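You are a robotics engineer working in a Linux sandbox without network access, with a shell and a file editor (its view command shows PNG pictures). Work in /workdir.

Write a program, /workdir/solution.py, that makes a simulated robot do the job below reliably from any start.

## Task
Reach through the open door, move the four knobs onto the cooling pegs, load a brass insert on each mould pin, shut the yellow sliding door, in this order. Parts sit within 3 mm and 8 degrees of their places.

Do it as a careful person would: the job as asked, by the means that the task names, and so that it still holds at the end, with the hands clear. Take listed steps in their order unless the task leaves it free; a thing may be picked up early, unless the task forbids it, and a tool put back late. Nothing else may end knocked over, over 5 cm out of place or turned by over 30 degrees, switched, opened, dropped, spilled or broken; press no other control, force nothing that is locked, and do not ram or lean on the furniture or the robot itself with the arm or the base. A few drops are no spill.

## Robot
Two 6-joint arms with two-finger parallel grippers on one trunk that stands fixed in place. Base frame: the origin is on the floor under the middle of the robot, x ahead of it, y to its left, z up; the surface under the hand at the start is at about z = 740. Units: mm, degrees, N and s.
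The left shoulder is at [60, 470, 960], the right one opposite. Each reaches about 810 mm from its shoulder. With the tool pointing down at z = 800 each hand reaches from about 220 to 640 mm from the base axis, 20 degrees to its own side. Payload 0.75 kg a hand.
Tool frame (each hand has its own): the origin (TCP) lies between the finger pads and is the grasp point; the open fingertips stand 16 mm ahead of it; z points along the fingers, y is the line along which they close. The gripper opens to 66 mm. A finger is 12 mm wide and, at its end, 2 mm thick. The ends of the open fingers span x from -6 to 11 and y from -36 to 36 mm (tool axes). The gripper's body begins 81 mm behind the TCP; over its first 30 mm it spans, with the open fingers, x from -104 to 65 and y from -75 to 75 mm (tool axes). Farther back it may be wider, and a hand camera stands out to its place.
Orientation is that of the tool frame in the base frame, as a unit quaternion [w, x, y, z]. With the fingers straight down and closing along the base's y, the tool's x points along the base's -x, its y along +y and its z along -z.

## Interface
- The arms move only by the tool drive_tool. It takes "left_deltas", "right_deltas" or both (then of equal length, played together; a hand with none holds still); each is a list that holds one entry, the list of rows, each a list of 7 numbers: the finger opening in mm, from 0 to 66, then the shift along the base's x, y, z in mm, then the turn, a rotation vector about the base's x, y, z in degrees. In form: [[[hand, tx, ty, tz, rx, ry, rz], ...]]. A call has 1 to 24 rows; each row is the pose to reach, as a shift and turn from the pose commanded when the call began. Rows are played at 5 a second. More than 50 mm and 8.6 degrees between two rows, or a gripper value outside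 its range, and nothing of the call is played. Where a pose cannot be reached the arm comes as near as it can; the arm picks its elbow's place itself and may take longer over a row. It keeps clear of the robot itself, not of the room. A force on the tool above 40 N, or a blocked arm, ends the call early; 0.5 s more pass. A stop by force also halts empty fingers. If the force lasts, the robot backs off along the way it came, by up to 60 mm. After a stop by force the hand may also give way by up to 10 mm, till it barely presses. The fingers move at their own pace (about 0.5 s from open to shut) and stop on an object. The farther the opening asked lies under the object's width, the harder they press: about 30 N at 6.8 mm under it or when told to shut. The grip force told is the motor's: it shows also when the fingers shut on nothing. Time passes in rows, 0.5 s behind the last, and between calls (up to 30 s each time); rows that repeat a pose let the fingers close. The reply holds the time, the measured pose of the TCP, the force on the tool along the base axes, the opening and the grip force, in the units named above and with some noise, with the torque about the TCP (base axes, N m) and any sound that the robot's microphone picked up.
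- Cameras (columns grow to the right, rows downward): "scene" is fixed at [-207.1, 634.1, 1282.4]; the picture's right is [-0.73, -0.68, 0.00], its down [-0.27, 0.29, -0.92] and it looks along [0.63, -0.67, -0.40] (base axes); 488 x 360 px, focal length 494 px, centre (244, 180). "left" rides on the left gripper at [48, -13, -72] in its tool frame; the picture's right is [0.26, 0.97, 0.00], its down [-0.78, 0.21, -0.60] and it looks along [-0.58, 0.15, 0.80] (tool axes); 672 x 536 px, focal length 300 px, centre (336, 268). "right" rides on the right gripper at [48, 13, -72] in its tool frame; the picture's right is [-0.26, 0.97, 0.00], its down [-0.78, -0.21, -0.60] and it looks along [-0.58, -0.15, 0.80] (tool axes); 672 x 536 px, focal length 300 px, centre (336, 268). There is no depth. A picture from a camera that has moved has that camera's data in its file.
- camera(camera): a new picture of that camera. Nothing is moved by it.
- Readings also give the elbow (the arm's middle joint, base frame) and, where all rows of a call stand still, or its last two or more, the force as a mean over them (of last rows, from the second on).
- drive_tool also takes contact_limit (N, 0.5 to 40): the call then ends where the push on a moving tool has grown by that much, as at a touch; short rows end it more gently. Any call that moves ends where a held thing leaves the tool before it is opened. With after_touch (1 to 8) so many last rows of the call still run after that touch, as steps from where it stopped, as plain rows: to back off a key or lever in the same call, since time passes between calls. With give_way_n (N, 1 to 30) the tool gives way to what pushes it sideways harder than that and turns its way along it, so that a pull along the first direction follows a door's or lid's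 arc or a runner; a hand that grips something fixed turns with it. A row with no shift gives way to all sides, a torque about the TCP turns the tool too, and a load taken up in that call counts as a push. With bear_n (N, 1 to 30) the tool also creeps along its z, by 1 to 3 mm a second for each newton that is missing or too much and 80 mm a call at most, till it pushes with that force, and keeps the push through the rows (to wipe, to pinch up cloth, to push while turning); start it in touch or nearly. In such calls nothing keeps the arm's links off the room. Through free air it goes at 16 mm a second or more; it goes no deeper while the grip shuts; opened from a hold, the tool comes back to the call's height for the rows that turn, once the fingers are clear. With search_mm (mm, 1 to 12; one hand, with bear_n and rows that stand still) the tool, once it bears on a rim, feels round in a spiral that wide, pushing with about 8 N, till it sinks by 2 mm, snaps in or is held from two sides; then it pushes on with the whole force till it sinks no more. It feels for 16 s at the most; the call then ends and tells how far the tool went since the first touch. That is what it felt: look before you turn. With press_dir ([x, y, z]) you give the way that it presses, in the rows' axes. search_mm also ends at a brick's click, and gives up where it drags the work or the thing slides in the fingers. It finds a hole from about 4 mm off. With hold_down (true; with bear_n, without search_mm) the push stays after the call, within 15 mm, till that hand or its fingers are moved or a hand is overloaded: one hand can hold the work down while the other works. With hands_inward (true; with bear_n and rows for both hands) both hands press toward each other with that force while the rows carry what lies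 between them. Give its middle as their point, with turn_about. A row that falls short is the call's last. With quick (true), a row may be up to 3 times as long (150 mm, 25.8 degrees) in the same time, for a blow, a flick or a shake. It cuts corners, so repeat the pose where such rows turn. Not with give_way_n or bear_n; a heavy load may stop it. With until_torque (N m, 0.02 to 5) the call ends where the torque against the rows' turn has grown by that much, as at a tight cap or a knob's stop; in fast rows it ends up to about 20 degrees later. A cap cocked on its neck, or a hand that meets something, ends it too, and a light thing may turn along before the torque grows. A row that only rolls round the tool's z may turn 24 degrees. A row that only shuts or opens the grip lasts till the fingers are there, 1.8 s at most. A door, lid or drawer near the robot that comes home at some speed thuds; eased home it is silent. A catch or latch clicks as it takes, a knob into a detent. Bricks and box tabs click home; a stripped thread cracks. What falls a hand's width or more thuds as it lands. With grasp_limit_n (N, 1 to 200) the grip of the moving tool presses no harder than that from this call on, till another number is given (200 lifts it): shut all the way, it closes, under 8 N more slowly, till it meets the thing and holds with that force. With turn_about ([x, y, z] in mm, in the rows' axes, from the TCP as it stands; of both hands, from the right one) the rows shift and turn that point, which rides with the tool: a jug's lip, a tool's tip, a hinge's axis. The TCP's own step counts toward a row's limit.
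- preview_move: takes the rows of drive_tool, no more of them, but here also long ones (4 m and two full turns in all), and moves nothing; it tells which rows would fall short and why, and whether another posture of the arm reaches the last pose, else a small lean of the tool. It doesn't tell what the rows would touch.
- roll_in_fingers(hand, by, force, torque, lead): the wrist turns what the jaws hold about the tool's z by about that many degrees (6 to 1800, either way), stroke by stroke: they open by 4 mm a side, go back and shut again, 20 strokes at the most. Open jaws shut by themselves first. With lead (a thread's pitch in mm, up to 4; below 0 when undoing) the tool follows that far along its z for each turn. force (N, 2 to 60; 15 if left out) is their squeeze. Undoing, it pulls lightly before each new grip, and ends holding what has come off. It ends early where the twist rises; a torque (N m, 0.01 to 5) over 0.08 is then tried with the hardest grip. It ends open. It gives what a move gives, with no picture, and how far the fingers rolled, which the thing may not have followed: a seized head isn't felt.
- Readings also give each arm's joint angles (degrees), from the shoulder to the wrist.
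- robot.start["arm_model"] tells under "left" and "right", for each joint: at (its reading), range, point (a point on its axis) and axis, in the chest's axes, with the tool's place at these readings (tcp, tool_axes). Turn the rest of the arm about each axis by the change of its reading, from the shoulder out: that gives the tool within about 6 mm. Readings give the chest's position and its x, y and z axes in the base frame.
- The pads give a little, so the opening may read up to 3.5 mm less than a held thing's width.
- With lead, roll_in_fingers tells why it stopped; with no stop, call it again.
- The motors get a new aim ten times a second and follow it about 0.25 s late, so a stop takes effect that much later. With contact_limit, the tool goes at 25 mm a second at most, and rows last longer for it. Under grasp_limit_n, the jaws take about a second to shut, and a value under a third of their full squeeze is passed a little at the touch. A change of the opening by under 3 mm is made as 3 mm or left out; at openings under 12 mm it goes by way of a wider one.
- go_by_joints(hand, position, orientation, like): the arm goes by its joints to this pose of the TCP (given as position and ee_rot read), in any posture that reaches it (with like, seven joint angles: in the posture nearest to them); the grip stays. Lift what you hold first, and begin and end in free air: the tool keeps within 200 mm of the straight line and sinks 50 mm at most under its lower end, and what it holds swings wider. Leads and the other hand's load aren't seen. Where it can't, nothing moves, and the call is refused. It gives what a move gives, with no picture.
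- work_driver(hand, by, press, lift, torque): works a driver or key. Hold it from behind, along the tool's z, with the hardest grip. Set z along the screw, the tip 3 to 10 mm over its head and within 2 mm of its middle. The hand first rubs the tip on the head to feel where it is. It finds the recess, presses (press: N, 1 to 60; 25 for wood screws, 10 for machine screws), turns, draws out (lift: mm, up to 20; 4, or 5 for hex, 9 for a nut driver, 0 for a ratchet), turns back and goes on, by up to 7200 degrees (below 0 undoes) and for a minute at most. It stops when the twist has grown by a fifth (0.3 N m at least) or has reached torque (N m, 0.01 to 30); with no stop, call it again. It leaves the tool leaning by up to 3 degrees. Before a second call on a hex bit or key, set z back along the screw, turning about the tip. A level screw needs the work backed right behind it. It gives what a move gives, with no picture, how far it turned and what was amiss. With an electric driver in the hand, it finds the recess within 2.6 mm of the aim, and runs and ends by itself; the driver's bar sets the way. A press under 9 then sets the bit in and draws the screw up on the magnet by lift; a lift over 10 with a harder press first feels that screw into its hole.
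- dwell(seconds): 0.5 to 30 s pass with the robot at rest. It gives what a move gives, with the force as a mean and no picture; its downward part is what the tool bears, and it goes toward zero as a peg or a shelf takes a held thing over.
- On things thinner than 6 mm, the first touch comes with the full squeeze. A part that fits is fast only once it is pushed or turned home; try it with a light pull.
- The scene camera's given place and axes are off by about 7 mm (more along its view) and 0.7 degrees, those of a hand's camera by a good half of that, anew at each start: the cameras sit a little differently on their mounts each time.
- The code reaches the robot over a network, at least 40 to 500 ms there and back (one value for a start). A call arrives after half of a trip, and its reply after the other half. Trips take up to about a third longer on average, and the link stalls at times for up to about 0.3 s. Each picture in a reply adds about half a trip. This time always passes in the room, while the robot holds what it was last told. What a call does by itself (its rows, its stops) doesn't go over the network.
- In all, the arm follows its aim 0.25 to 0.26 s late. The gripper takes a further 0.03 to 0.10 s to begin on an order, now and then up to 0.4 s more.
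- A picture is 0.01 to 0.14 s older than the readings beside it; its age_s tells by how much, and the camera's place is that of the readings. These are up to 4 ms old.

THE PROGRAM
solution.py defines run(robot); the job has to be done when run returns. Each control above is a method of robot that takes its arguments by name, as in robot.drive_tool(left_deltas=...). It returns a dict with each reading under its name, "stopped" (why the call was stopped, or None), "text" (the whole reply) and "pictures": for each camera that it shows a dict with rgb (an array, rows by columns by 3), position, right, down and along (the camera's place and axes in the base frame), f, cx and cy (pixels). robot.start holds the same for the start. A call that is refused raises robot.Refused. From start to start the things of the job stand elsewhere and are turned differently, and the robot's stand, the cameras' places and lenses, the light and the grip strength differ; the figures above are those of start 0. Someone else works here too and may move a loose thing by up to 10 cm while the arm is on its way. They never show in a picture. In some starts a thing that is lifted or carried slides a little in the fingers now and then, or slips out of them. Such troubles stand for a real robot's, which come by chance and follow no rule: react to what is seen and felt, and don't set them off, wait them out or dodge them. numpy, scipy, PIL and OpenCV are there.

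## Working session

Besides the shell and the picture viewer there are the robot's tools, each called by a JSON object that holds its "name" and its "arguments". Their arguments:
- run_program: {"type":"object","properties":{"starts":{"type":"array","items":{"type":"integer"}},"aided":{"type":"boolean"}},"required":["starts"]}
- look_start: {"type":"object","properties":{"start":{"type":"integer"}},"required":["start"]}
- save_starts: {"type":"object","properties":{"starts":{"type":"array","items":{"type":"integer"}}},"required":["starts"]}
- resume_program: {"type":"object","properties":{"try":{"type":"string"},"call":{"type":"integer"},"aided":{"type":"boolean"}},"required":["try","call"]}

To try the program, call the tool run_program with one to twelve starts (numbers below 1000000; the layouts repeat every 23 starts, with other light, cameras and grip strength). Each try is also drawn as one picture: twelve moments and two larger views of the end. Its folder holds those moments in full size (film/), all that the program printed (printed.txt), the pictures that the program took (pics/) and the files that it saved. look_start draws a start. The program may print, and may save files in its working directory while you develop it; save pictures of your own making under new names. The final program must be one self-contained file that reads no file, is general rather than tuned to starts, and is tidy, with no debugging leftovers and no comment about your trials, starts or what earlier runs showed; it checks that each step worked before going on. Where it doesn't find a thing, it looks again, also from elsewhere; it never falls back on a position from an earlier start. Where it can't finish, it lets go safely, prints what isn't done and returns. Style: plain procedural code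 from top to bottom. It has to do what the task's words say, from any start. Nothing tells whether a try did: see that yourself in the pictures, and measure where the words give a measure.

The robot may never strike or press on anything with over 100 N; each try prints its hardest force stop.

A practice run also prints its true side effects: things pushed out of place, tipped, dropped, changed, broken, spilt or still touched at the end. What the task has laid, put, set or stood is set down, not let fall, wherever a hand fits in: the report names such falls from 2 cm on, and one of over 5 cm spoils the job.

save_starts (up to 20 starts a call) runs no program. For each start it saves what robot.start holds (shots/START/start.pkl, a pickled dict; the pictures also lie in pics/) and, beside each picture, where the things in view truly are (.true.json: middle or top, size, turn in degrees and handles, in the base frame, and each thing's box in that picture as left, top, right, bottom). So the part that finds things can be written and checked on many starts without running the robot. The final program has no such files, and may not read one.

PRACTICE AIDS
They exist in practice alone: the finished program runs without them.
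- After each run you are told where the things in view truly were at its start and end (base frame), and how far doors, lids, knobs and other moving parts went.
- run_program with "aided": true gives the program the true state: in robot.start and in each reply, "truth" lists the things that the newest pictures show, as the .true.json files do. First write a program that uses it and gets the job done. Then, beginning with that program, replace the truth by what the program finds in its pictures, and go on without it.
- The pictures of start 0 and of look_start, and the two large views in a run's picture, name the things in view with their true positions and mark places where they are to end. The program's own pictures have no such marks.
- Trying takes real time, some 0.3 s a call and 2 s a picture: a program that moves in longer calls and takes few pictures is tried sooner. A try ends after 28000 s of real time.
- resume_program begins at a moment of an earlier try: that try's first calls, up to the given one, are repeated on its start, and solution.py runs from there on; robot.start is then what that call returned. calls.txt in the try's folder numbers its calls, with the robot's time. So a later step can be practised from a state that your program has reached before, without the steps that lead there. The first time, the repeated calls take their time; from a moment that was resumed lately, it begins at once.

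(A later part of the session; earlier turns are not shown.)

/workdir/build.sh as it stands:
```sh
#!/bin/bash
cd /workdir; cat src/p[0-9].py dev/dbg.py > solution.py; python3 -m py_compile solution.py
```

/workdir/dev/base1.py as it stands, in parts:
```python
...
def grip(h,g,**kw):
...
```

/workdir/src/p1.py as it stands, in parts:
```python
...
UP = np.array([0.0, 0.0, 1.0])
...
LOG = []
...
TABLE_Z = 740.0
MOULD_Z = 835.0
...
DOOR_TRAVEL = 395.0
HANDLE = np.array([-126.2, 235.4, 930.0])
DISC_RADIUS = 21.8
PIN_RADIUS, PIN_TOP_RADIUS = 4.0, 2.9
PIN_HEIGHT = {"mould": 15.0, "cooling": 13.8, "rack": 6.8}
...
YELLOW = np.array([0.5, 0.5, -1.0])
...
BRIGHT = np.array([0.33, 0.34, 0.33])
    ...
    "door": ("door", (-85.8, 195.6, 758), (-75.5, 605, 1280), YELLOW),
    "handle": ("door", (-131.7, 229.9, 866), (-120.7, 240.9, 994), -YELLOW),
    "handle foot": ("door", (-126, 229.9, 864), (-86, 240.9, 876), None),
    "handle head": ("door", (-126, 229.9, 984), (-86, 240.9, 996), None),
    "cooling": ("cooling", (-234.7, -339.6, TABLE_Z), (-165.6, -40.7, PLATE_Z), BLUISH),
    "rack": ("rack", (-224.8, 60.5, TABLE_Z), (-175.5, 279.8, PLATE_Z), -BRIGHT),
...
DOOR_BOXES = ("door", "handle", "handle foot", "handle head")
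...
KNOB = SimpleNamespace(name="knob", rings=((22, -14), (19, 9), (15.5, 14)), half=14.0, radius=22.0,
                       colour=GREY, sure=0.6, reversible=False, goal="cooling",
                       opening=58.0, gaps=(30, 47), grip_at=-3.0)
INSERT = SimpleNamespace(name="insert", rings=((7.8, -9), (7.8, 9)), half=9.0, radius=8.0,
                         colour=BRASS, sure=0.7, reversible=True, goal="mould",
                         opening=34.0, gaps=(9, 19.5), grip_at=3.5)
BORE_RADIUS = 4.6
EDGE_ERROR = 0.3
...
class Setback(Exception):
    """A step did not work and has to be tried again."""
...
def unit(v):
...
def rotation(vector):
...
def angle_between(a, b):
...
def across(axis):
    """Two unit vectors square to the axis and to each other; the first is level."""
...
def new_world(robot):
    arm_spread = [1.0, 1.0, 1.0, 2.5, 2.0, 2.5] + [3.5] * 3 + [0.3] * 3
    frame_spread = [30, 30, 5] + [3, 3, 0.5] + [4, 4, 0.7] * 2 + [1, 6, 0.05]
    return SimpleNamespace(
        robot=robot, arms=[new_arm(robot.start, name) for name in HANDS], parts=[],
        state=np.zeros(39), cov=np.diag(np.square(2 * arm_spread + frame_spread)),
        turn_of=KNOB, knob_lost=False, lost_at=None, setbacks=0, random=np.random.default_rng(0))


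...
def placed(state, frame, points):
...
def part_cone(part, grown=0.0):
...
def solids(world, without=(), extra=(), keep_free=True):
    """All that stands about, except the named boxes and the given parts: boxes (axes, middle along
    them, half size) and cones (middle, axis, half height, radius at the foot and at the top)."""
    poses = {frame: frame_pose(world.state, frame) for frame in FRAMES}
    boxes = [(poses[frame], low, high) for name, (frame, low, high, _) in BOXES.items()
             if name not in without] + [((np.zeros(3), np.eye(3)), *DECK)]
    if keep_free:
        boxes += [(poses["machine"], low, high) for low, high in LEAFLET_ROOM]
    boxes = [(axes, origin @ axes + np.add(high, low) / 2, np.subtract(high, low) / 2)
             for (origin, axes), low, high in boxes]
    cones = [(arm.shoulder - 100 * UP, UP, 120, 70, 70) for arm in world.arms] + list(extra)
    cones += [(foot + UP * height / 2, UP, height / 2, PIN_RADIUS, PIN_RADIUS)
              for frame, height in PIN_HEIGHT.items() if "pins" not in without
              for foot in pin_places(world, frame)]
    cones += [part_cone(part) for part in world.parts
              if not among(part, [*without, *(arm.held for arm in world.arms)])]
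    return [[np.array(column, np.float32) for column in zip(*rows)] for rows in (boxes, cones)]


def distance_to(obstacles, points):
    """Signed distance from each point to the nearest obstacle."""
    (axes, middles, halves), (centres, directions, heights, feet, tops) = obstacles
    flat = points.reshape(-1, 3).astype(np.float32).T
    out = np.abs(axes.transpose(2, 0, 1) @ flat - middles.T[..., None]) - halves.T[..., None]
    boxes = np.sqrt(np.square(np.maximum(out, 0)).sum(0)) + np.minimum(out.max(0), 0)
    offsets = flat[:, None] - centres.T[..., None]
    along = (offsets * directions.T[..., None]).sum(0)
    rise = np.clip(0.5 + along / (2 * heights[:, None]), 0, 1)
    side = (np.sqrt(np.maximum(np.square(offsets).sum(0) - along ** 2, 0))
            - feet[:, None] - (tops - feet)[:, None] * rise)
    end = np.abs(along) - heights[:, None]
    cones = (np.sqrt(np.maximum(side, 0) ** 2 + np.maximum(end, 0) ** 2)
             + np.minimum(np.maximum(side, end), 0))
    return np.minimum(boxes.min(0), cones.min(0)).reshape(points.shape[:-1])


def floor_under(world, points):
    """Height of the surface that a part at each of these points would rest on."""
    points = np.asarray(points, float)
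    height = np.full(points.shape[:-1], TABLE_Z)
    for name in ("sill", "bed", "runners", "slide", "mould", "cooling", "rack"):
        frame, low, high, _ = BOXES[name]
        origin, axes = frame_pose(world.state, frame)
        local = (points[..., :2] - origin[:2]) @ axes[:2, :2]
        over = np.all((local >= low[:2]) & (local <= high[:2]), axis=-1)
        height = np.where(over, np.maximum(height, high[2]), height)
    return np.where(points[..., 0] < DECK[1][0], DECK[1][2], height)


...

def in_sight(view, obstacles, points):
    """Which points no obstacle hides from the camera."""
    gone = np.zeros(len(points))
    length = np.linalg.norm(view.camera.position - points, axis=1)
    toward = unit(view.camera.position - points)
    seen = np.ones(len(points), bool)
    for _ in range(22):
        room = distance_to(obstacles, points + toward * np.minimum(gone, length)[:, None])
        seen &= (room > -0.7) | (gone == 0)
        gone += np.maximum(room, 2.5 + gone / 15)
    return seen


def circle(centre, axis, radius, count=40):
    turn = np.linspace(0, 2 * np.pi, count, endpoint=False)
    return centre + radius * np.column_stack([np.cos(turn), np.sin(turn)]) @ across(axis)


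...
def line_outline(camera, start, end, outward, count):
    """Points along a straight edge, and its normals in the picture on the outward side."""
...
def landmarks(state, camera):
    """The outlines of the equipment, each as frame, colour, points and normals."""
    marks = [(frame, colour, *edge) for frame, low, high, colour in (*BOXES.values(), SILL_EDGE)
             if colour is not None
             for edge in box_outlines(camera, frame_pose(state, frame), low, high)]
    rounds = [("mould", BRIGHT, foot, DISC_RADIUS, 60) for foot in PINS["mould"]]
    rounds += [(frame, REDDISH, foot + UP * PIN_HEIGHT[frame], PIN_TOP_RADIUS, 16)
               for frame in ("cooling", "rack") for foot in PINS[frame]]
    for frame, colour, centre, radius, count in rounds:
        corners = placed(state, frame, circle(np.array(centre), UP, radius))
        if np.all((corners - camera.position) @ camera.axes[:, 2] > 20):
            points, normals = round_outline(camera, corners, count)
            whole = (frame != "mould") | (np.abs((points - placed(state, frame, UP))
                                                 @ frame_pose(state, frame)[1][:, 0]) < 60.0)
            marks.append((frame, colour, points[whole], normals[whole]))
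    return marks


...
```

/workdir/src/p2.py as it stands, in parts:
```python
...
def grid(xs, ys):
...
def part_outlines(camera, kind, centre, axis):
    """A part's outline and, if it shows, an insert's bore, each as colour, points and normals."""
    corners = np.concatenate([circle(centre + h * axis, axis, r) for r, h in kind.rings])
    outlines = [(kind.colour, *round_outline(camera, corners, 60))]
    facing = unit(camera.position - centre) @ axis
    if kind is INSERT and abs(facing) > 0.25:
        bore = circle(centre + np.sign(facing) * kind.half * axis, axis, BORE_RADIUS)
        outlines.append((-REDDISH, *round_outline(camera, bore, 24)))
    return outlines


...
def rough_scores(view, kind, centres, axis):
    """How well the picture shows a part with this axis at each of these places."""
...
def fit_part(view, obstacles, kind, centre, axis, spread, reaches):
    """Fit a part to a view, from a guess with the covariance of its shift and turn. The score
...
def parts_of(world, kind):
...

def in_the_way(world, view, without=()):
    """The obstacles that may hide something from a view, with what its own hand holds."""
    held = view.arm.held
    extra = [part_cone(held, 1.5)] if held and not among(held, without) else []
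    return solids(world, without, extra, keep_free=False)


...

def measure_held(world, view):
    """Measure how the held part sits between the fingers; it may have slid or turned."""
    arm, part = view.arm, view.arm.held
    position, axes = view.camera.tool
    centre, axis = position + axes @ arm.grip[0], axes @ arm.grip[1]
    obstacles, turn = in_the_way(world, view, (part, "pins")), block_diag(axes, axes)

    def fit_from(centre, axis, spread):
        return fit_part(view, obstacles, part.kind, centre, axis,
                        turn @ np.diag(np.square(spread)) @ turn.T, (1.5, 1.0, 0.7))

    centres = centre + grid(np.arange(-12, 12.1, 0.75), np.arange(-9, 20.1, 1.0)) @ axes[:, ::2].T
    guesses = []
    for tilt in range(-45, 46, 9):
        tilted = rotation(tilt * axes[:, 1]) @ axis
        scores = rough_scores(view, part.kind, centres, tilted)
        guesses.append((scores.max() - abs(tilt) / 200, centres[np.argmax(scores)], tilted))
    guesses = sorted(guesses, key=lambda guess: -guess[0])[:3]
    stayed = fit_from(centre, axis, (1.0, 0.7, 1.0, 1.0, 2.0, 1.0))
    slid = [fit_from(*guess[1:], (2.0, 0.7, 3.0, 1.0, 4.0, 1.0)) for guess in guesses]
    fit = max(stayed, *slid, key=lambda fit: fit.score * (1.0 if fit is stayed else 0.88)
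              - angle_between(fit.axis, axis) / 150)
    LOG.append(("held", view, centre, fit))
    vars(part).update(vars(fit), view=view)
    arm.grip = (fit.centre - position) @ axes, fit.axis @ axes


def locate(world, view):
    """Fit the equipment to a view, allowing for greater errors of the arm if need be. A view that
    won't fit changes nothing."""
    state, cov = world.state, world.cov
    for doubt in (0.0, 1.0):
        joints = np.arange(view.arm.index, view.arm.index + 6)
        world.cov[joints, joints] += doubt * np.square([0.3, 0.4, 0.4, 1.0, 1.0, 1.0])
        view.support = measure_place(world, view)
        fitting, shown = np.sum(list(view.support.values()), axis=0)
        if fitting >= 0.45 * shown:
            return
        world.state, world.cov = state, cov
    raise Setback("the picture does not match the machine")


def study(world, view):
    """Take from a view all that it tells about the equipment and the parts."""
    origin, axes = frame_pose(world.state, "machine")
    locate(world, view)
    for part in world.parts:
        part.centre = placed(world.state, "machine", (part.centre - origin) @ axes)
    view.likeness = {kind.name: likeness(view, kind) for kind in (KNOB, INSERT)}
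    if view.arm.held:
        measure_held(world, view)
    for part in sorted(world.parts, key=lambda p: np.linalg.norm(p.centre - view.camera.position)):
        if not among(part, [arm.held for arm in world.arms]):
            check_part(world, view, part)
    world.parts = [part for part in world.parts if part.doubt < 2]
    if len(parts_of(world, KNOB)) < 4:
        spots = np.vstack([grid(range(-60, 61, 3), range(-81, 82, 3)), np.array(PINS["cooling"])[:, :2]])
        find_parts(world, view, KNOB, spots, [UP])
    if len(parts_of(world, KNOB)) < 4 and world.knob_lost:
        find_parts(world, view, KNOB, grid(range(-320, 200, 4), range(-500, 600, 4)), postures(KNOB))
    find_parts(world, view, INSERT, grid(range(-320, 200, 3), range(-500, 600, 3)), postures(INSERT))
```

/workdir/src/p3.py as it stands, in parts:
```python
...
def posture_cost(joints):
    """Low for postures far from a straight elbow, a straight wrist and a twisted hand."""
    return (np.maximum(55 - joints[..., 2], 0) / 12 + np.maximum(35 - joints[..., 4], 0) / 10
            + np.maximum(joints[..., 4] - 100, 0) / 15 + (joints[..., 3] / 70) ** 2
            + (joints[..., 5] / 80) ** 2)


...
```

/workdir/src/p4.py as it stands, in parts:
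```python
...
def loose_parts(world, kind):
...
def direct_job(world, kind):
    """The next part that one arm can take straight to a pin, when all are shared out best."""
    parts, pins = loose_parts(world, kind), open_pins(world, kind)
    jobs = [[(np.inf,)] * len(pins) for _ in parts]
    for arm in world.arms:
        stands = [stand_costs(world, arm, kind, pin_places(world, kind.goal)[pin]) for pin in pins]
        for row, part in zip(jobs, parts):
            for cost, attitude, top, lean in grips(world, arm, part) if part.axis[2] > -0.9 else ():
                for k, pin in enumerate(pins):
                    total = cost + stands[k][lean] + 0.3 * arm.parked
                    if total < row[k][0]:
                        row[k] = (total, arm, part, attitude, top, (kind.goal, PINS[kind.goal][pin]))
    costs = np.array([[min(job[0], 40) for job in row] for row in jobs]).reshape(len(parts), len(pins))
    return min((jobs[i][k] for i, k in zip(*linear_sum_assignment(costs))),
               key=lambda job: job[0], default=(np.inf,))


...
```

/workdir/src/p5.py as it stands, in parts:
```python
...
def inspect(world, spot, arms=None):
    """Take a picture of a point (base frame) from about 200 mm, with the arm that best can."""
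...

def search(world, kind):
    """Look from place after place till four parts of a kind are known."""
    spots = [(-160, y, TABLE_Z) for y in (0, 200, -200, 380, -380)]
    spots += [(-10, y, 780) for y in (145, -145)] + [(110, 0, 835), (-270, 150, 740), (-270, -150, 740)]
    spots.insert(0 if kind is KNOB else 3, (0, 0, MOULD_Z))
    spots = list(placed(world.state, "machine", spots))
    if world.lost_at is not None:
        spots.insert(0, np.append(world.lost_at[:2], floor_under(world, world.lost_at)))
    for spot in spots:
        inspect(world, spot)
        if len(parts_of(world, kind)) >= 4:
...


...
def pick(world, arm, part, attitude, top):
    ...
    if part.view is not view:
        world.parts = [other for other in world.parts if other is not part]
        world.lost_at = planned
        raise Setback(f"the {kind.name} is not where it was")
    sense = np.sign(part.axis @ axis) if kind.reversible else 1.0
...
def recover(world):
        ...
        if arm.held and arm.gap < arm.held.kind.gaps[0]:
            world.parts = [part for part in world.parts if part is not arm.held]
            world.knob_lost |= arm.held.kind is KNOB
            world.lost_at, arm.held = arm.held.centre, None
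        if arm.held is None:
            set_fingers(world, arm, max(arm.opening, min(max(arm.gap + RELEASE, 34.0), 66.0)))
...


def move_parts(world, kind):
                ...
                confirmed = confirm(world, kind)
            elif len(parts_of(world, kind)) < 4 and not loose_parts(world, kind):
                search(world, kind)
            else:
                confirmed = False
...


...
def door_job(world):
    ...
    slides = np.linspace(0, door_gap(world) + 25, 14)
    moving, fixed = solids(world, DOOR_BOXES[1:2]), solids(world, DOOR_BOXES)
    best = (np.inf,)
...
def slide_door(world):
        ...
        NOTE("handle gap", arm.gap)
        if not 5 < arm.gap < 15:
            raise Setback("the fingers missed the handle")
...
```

View /workdir/pics/sv.png

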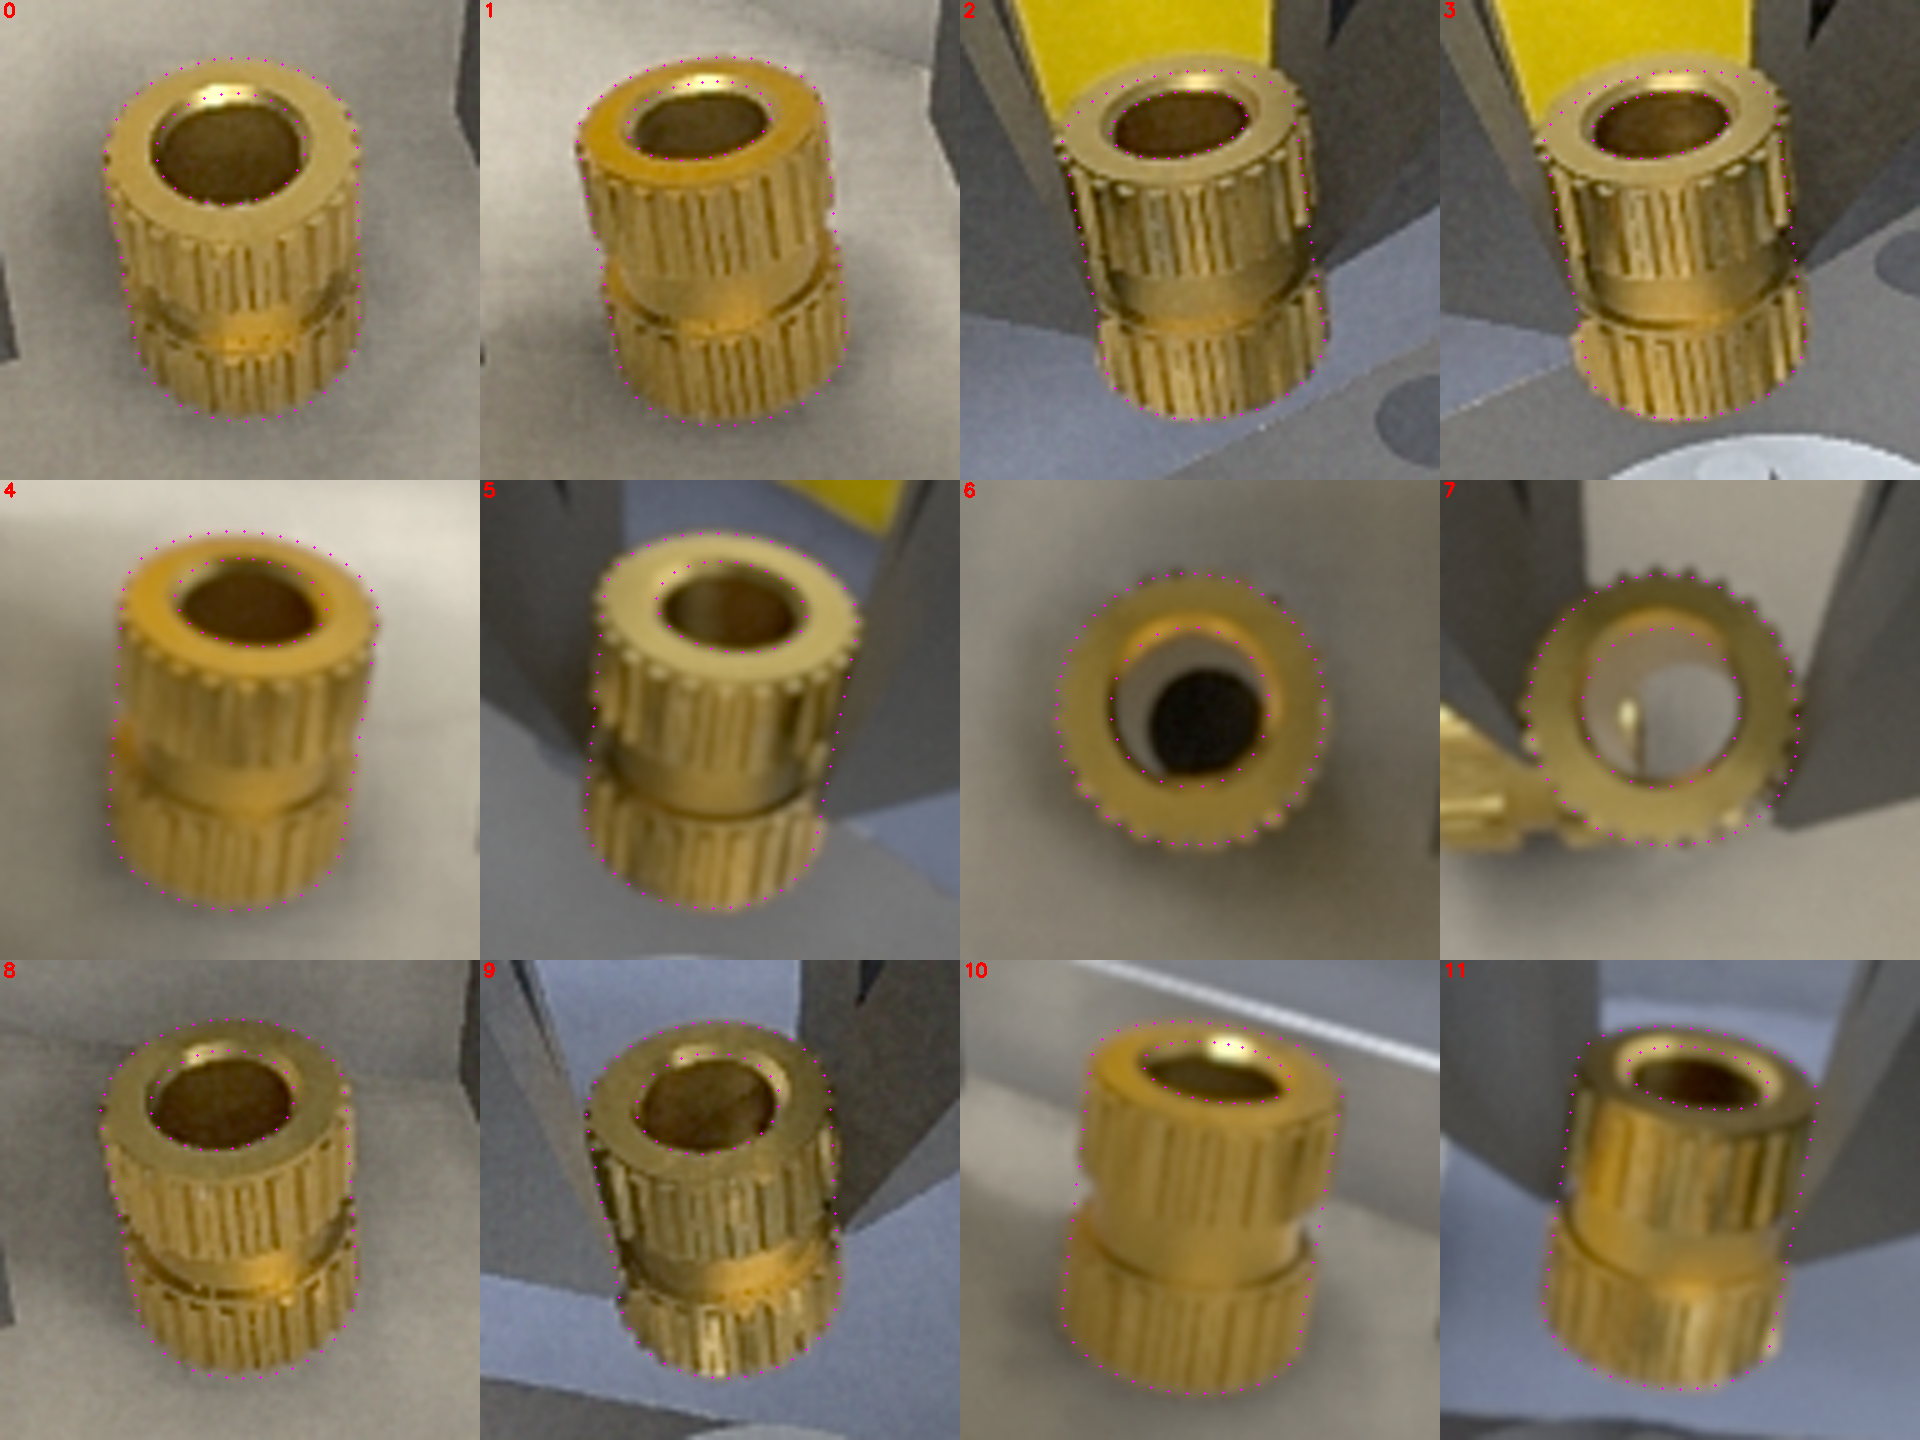

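```bash
cd /workdir && python3 - <<'EOF'
p=open('src/p1.py').read()
p=p.replace('''    "handle": ("door", (-131.7, 229.9, 866), (-120.7, 240.9, 994), -YELLOW),
    "handle foot": ("door", (-126, 229.9, 864), (-86, 240.9, 876), None),
    "handle head": ("door", (-126, 229.9, 984), (-86, 240.9, 996), None),
''','''    "handle foot": ("door", (-126, 227.4, 862), (-86, 243.4, 878), None),
    "handle head": ("door", (-126, 227.4, 982), (-86, 243.4, 998), None),
''')
p=p.replace("HANDLE = np.array([-126.2, 235.4, 930.0])\n","HANDLE = np.array([-126.2, 235.4, 930.0])\nHANDLE_RADIUS, HANDLE_HALF = 8.0, 66.0\n")
p=p.replace('''    cones += [part_cone(part) for part in world.parts
''','''    if "handle" not in without:
        cones += [(placed(world.state, "door", HANDLE), UP, HANDLE_HALF, HANDLE_RADIUS, HANDLE_RADIUS)]
    cones += [part_cone(part) for part in world.parts
''')
old=p[p.index('def distance_to'):p.index('def floor_under')]
new='''def cone_distances(cones, points):
    """Signed distances of points (coordinate, cone, point) from their cones."""
    centres, directions, heights, feet, tops = (column.T[..., None] for column in cones)
    along = ((points - centres) * directions).sum(0)
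    radius = feet + (tops - feet) * np.clip(0.5 + along / (2 * heights), 0, 1)
    side = np.sqrt(np.maximum(np.square(points - centres).sum(0) - along ** 2, 0)) - radius
    end = np.abs(along) - heights
    return np.hypot(np.maximum(side, 0), np.maximum(end, 0)) + np.minimum(np.maximum(side, end), 0)


def distance_to(obstacles, points):
    """Signed distance from each point to the nearest obstacle."""
    (axes, middles, halves), cones = obstacles
    flat = points.reshape(-1, 3).astype(np.float32).T
    out = np.abs(axes.transpose(2, 0, 1) @ flat - middles.T[..., None]) - halves.T[..., None]
    boxes = np.sqrt(np.square(np.maximum(out, 0)).sum(0)) + np.minimum(out.max(0), 0)
    return np.minimum(boxes.min(0), cone_distances(cones, flat[:, None]).min(0)).reshape(points.shape[:-1])


def in_sight(eye, obstacles, points):
    """Which points no obstacle hides from an eye."""
    (axes, middles, halves), cones = obstacles
    length = np.linalg.norm(eye - points, axis=1)
    toward = unit(eye - points)
    faces = np.multiply.outer([-1, 1], halves - 0.7) + middles
    crossings = (faces[:, :, None] - points @ axes) / (toward @ axes + 1e-9)
    enter, leave = crossings.min(0).max(-1), crossings.max(0).min(-1)
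    seen = ~np.any(np.maximum(enter, 2.5) < np.minimum(leave, length), axis=0)
    nearest = np.einsum("cnk,nk->cn", cones[0][:, None] - points, toward)
    for share in (-1.0, -0.5, 0.0, 0.5, 1.0):
        gone = np.clip(nearest + share * cones[2][:, None], 2.5, length)
        seen &= cone_distances(cones, points.T[:, None] + gone * toward.T[:, None]).min(0) > -0.7
    return seen


'''
p=p.replace(old,new)
old=p[p.index('def in_sight(view'):p.index('def circle(')]
p=p.replace(old,'')
p=p.replace("in_sight(view, obstacles,","in_sight(view.camera.position, obstacles,")
p=p.replace('''    rounds = [("mould", BRIGHT''','''    handle = placed(state, "door", HANDLE)
    marks += [("door", -YELLOW, *line_outline(camera, edge - 48 * UP, edge + 48 * UP, edge - handle, 16))
              for edge in handle + np.outer([-1, 1], HANDLE_RADIUS * across(unit(handle - camera.position))[0])]
    rounds = [("mould", BRIGHT''')
p=p.replace("opening=34.0, gaps=(9, 19.5), grip_at=3.5)","opening=34.0, gaps=(9, 19.5), grip_at=1.2)")
p=p.replace("BORE_RADIUS = 4.6","BORE_RADIUS, BORE_END = 4.4, 8.6")
p=p.replace("knob_lost=False, lost_at=None,","knob_lost=False, lost_at=None, searched=False,")
open('src/p1.py','w').write(p)

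p=open('src/p2.py').read()
p=p.replace("in_sight(view, obstacles,","in_sight(view.camera.position, obstacles,")
p=p.replace("np.sign(facing) * kind.half * axis","np.sign(facing) * BORE_END * axis")
old=p[p.index('def measure_held'):p.index('def locate')]
new='''def measure_held(world, view):
    """Measure how the held part sits between the fingers; it may have slid, most likely down."""
    arm, part = view.arm, view.arm.held
    position, axes = view.camera.tool
    centre, axis = position + axes @ arm.grip[0], axes @ arm.grip[1]
    whole = SimpleNamespace(**{**vars(view), "free": np.ones_like(view.free)})
    obstacles = in_the_way(world, view, (part, "pins"))
    frame = np.column_stack([unit(np.cross(axes[:, 1], UP)), axes[:, 1], UP])

    def unlikeliness(centres, tilted):
        return (np.linalg.norm((centres - centre) @ frame / [30, 10, 150], axis=-1)
                + angle_between(tilted, axis) / 150)

    def fit_from(centre, axis, spread):
        spread = block_diag(frame, frame) * spread
        return fit_part(whole, obstacles, part.kind, centre, axis, spread @ spread.T, (1.5, 1.0, 0.7))

    centres = centre + grid(np.arange(-9, 9.1, 1.0), np.arange(-18, 9.1, 0.75)) @ frame[:, ::2].T
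    guesses = []
    for tilted in rotation(np.outer(range(-45, 46, 9), axes[:, 1])) @ axis:
        scores = rough_scores(whole, part.kind, centres, tilted) - unlikeliness(centres, tilted)
        guesses.append((scores.max(), centres[np.argmax(scores)], tilted))
    fits = [fit_from(centre, axis, (0.6, 0.7, 1.0, 1.0, 2.0, 1.0))]
    fits += [fit_from(*guess[1:], (1.0, 0.7, 2.0, 1.0, 4.0, 1.0))
             for guess in sorted(guesses, key=lambda guess: -guess[0])[:3]]
    fit = max(fits, key=lambda fit: fit.score - unlikeliness(fit.centre, fit.axis))
    LOG.append(("held", view, centre, fit))
    vars(part).update(vars(fit), view=view)
    arm.grip = (fit.centre - position) @ axes, fit.axis @ axes


'''
p=p.replace(old,new)
p=p.replace('''    world.parts = [part for part in world.parts if part.doubt < 2]
''','''    for part in world.parts:
        if part.doubt >= 2:
            forget(world, part)
''')
p=p.replace('''def in_the_way(''','''def forget(world, part):
    """A part is no longer where it was; it has to be searched for, beginning there."""
    world.parts = [other for other in world.parts if other is not part]
    world.lost_at, world.searched = part.centre, False


def in_the_way(''')
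open('src/p2.py','w').write(p)

p=open('src/p3.py').read()
p=p.replace("return (np.maximum(55 - joints[..., 2], 0) / 12 + np.maximum(35 - joints[..., 4], 0) / 10","return ((np.maximum(90 - joints[..., 2], 0) / 32) ** 2 + np.maximum(35 - joints[..., 4], 0) / 10")
open('src/p3.py','w').write(p)

p=open('src/p5.py').read()
old=p[p.index('def search('):p.index('# ----',p.index('def search('))]
new='''def missing(world):
    return [kind for kind in (KNOB, INSERT) if len(parts_of(world, kind)) < 4]


def search(world):
    """Look from place after place till all the parts are known."""
    spots = [(-160, y, TABLE_Z) for y in (300, 150, 0, -200, 430, -380)]
    spots += [(-10, y, 780) for y in (145, -145)] + [(110, 0, 835), (-270, 150, 740), (-270, -150, 740)]
    spots.insert(0 if KNOB in missing(world) else 4, (0, 0, MOULD_Z))
    spots = list(placed(world.state, "machine", spots))
    if world.lost_at is not None:
        spots.insert(0, np.append(world.lost_at[:2], floor_under(world, world.lost_at)))
        spots.sort(key=lambda spot: np.linalg.norm((spot - world.lost_at)[:2]))
    for spot in spots:
        if missing(world):
            inspect(world, spot)
            world.knob_lost |= KNOB in missing(world)
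    world.searched = True
    if missing(world):
        raise Setback(f"not all {missing(world)[0].name}s were found")


'''
p=p.replace(old,new)
p=p.replace('''        world.parts = [other for other in world.parts if other is not part]
        world.lost_at = planned
''','''        forget(world, part)
''')
p=p.replace('''            world.parts = [part for part in world.parts if part is not arm.held]
            world.knob_lost |= arm.held.kind is KNOB
            world.lost_at, arm.held = arm.held.centre, None
''','''            forget(world, arm.held)
            world.knob_lost |= arm.held.kind is KNOB
            arm.held = None
''')
p=p.replace('''            elif len(parts_of(world, kind)) < 4 and not loose_parts(world, kind):
                search(world, kind)
''','''            elif (missing(world) and not world.searched) or not loose_parts(world, kind):
                search(world)
''')
p=p.replace("if not 5 < arm.gap < 15:","if not 8 < arm.gap < 22:")
p=p.replace('solids(world, DOOR_BOXES[1:2])','solids(world, ["handle"])')
open('src/p5.py','w').write(p)
p=open('src/p4.py').read()
p=p.replace(" + 0.3 * arm.parked","  + 0.15 * arm.parked".replace("  "," "))
open('src/p4.py','w').write(p)
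EOF
grep -n "KNOB in missing\|SimpleNamespace(\*\*" src/*.py; ./build.sh; cd dev; python3 rp.py 12 66 47 35 | cut -c1-150 | tail -12; grep -n "door" ../runs/012_start6/calls.txt | head -3; sed -n 358,364p ../runs/012_start6/calls.txt | cut -c1-150
```

```text
src/p2.py:204:    whole = SimpleNamespace(**{**vars(view), "free": np.ones_like(view.free)})
src/p5.py:72:    spots.insert(0 if KNOB in missing(world) else 4, (0, 0, MOULD_Z))
src/p5.py:80:            world.knob_lost |= KNOB in missing(world)
src/p5.py:154:    empty = SimpleNamespace(**{**vars(arm), "held": None})
358 708.7 s drive_tool
359 708.8 s camera
360 712.1 s drive_tool
361 712.3 s camera
362 718.6 s drive_tool
363 723.5 s drive_tool
364 726.6 s drive_toolTraceback (most recent call last):
  File "/workdir/dev/rp.py", line 27, in <module>
    w,out=replay(sys.argv[1])
          ~~~~~~^^^^^^^^^^^^^
  File "/workdir/dev/rp.py", line 15, in replay
    D=load(run); w=new_world(SimpleNamespace(start=D['start'])); find_machine(w); out=[]
                                                                 ~~~~~~~~~~~~^^^
  File "/workdir/src/p5.py", line 42, in find_machine
    go(world, arm, inverse(arm, position, hand_attitude(-arm.side * yaw, lean)))
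    ~~^^^^^^^^^^^^^^^^^^^^^^^^^^^^^^^^^^^^^^^^^^^^^^^^^^^^^^^^^^^^^^^^^^^^^^^^^^
  File "/workdir/src/p3.py", line 166, in go
    follow(world, arm, np.outer(np.cumsum(steps) / steps.sum(), change))
    ~~~~~~^^^^^^^^^^^^^^^^^^^^^^^^^^^^^^^^^^^^^^^^^^^^^^^^^^^^^^^^^^^^^^
  File "/workdir/src/p3.py", line 153, in follow
    stopped = play(world, arm, batch)
  File "/workdir/src/p3.py", line 110, in play
    reply = world.robot.drive_tool(**{arm.name + "_deltas": [rows.tolist()]}, **options)
            ^^^^^^^^^^^^^^^^^^^^^^
AttributeError: 'types.SimpleNamespace' object has no attribute 'drive_tool'
```

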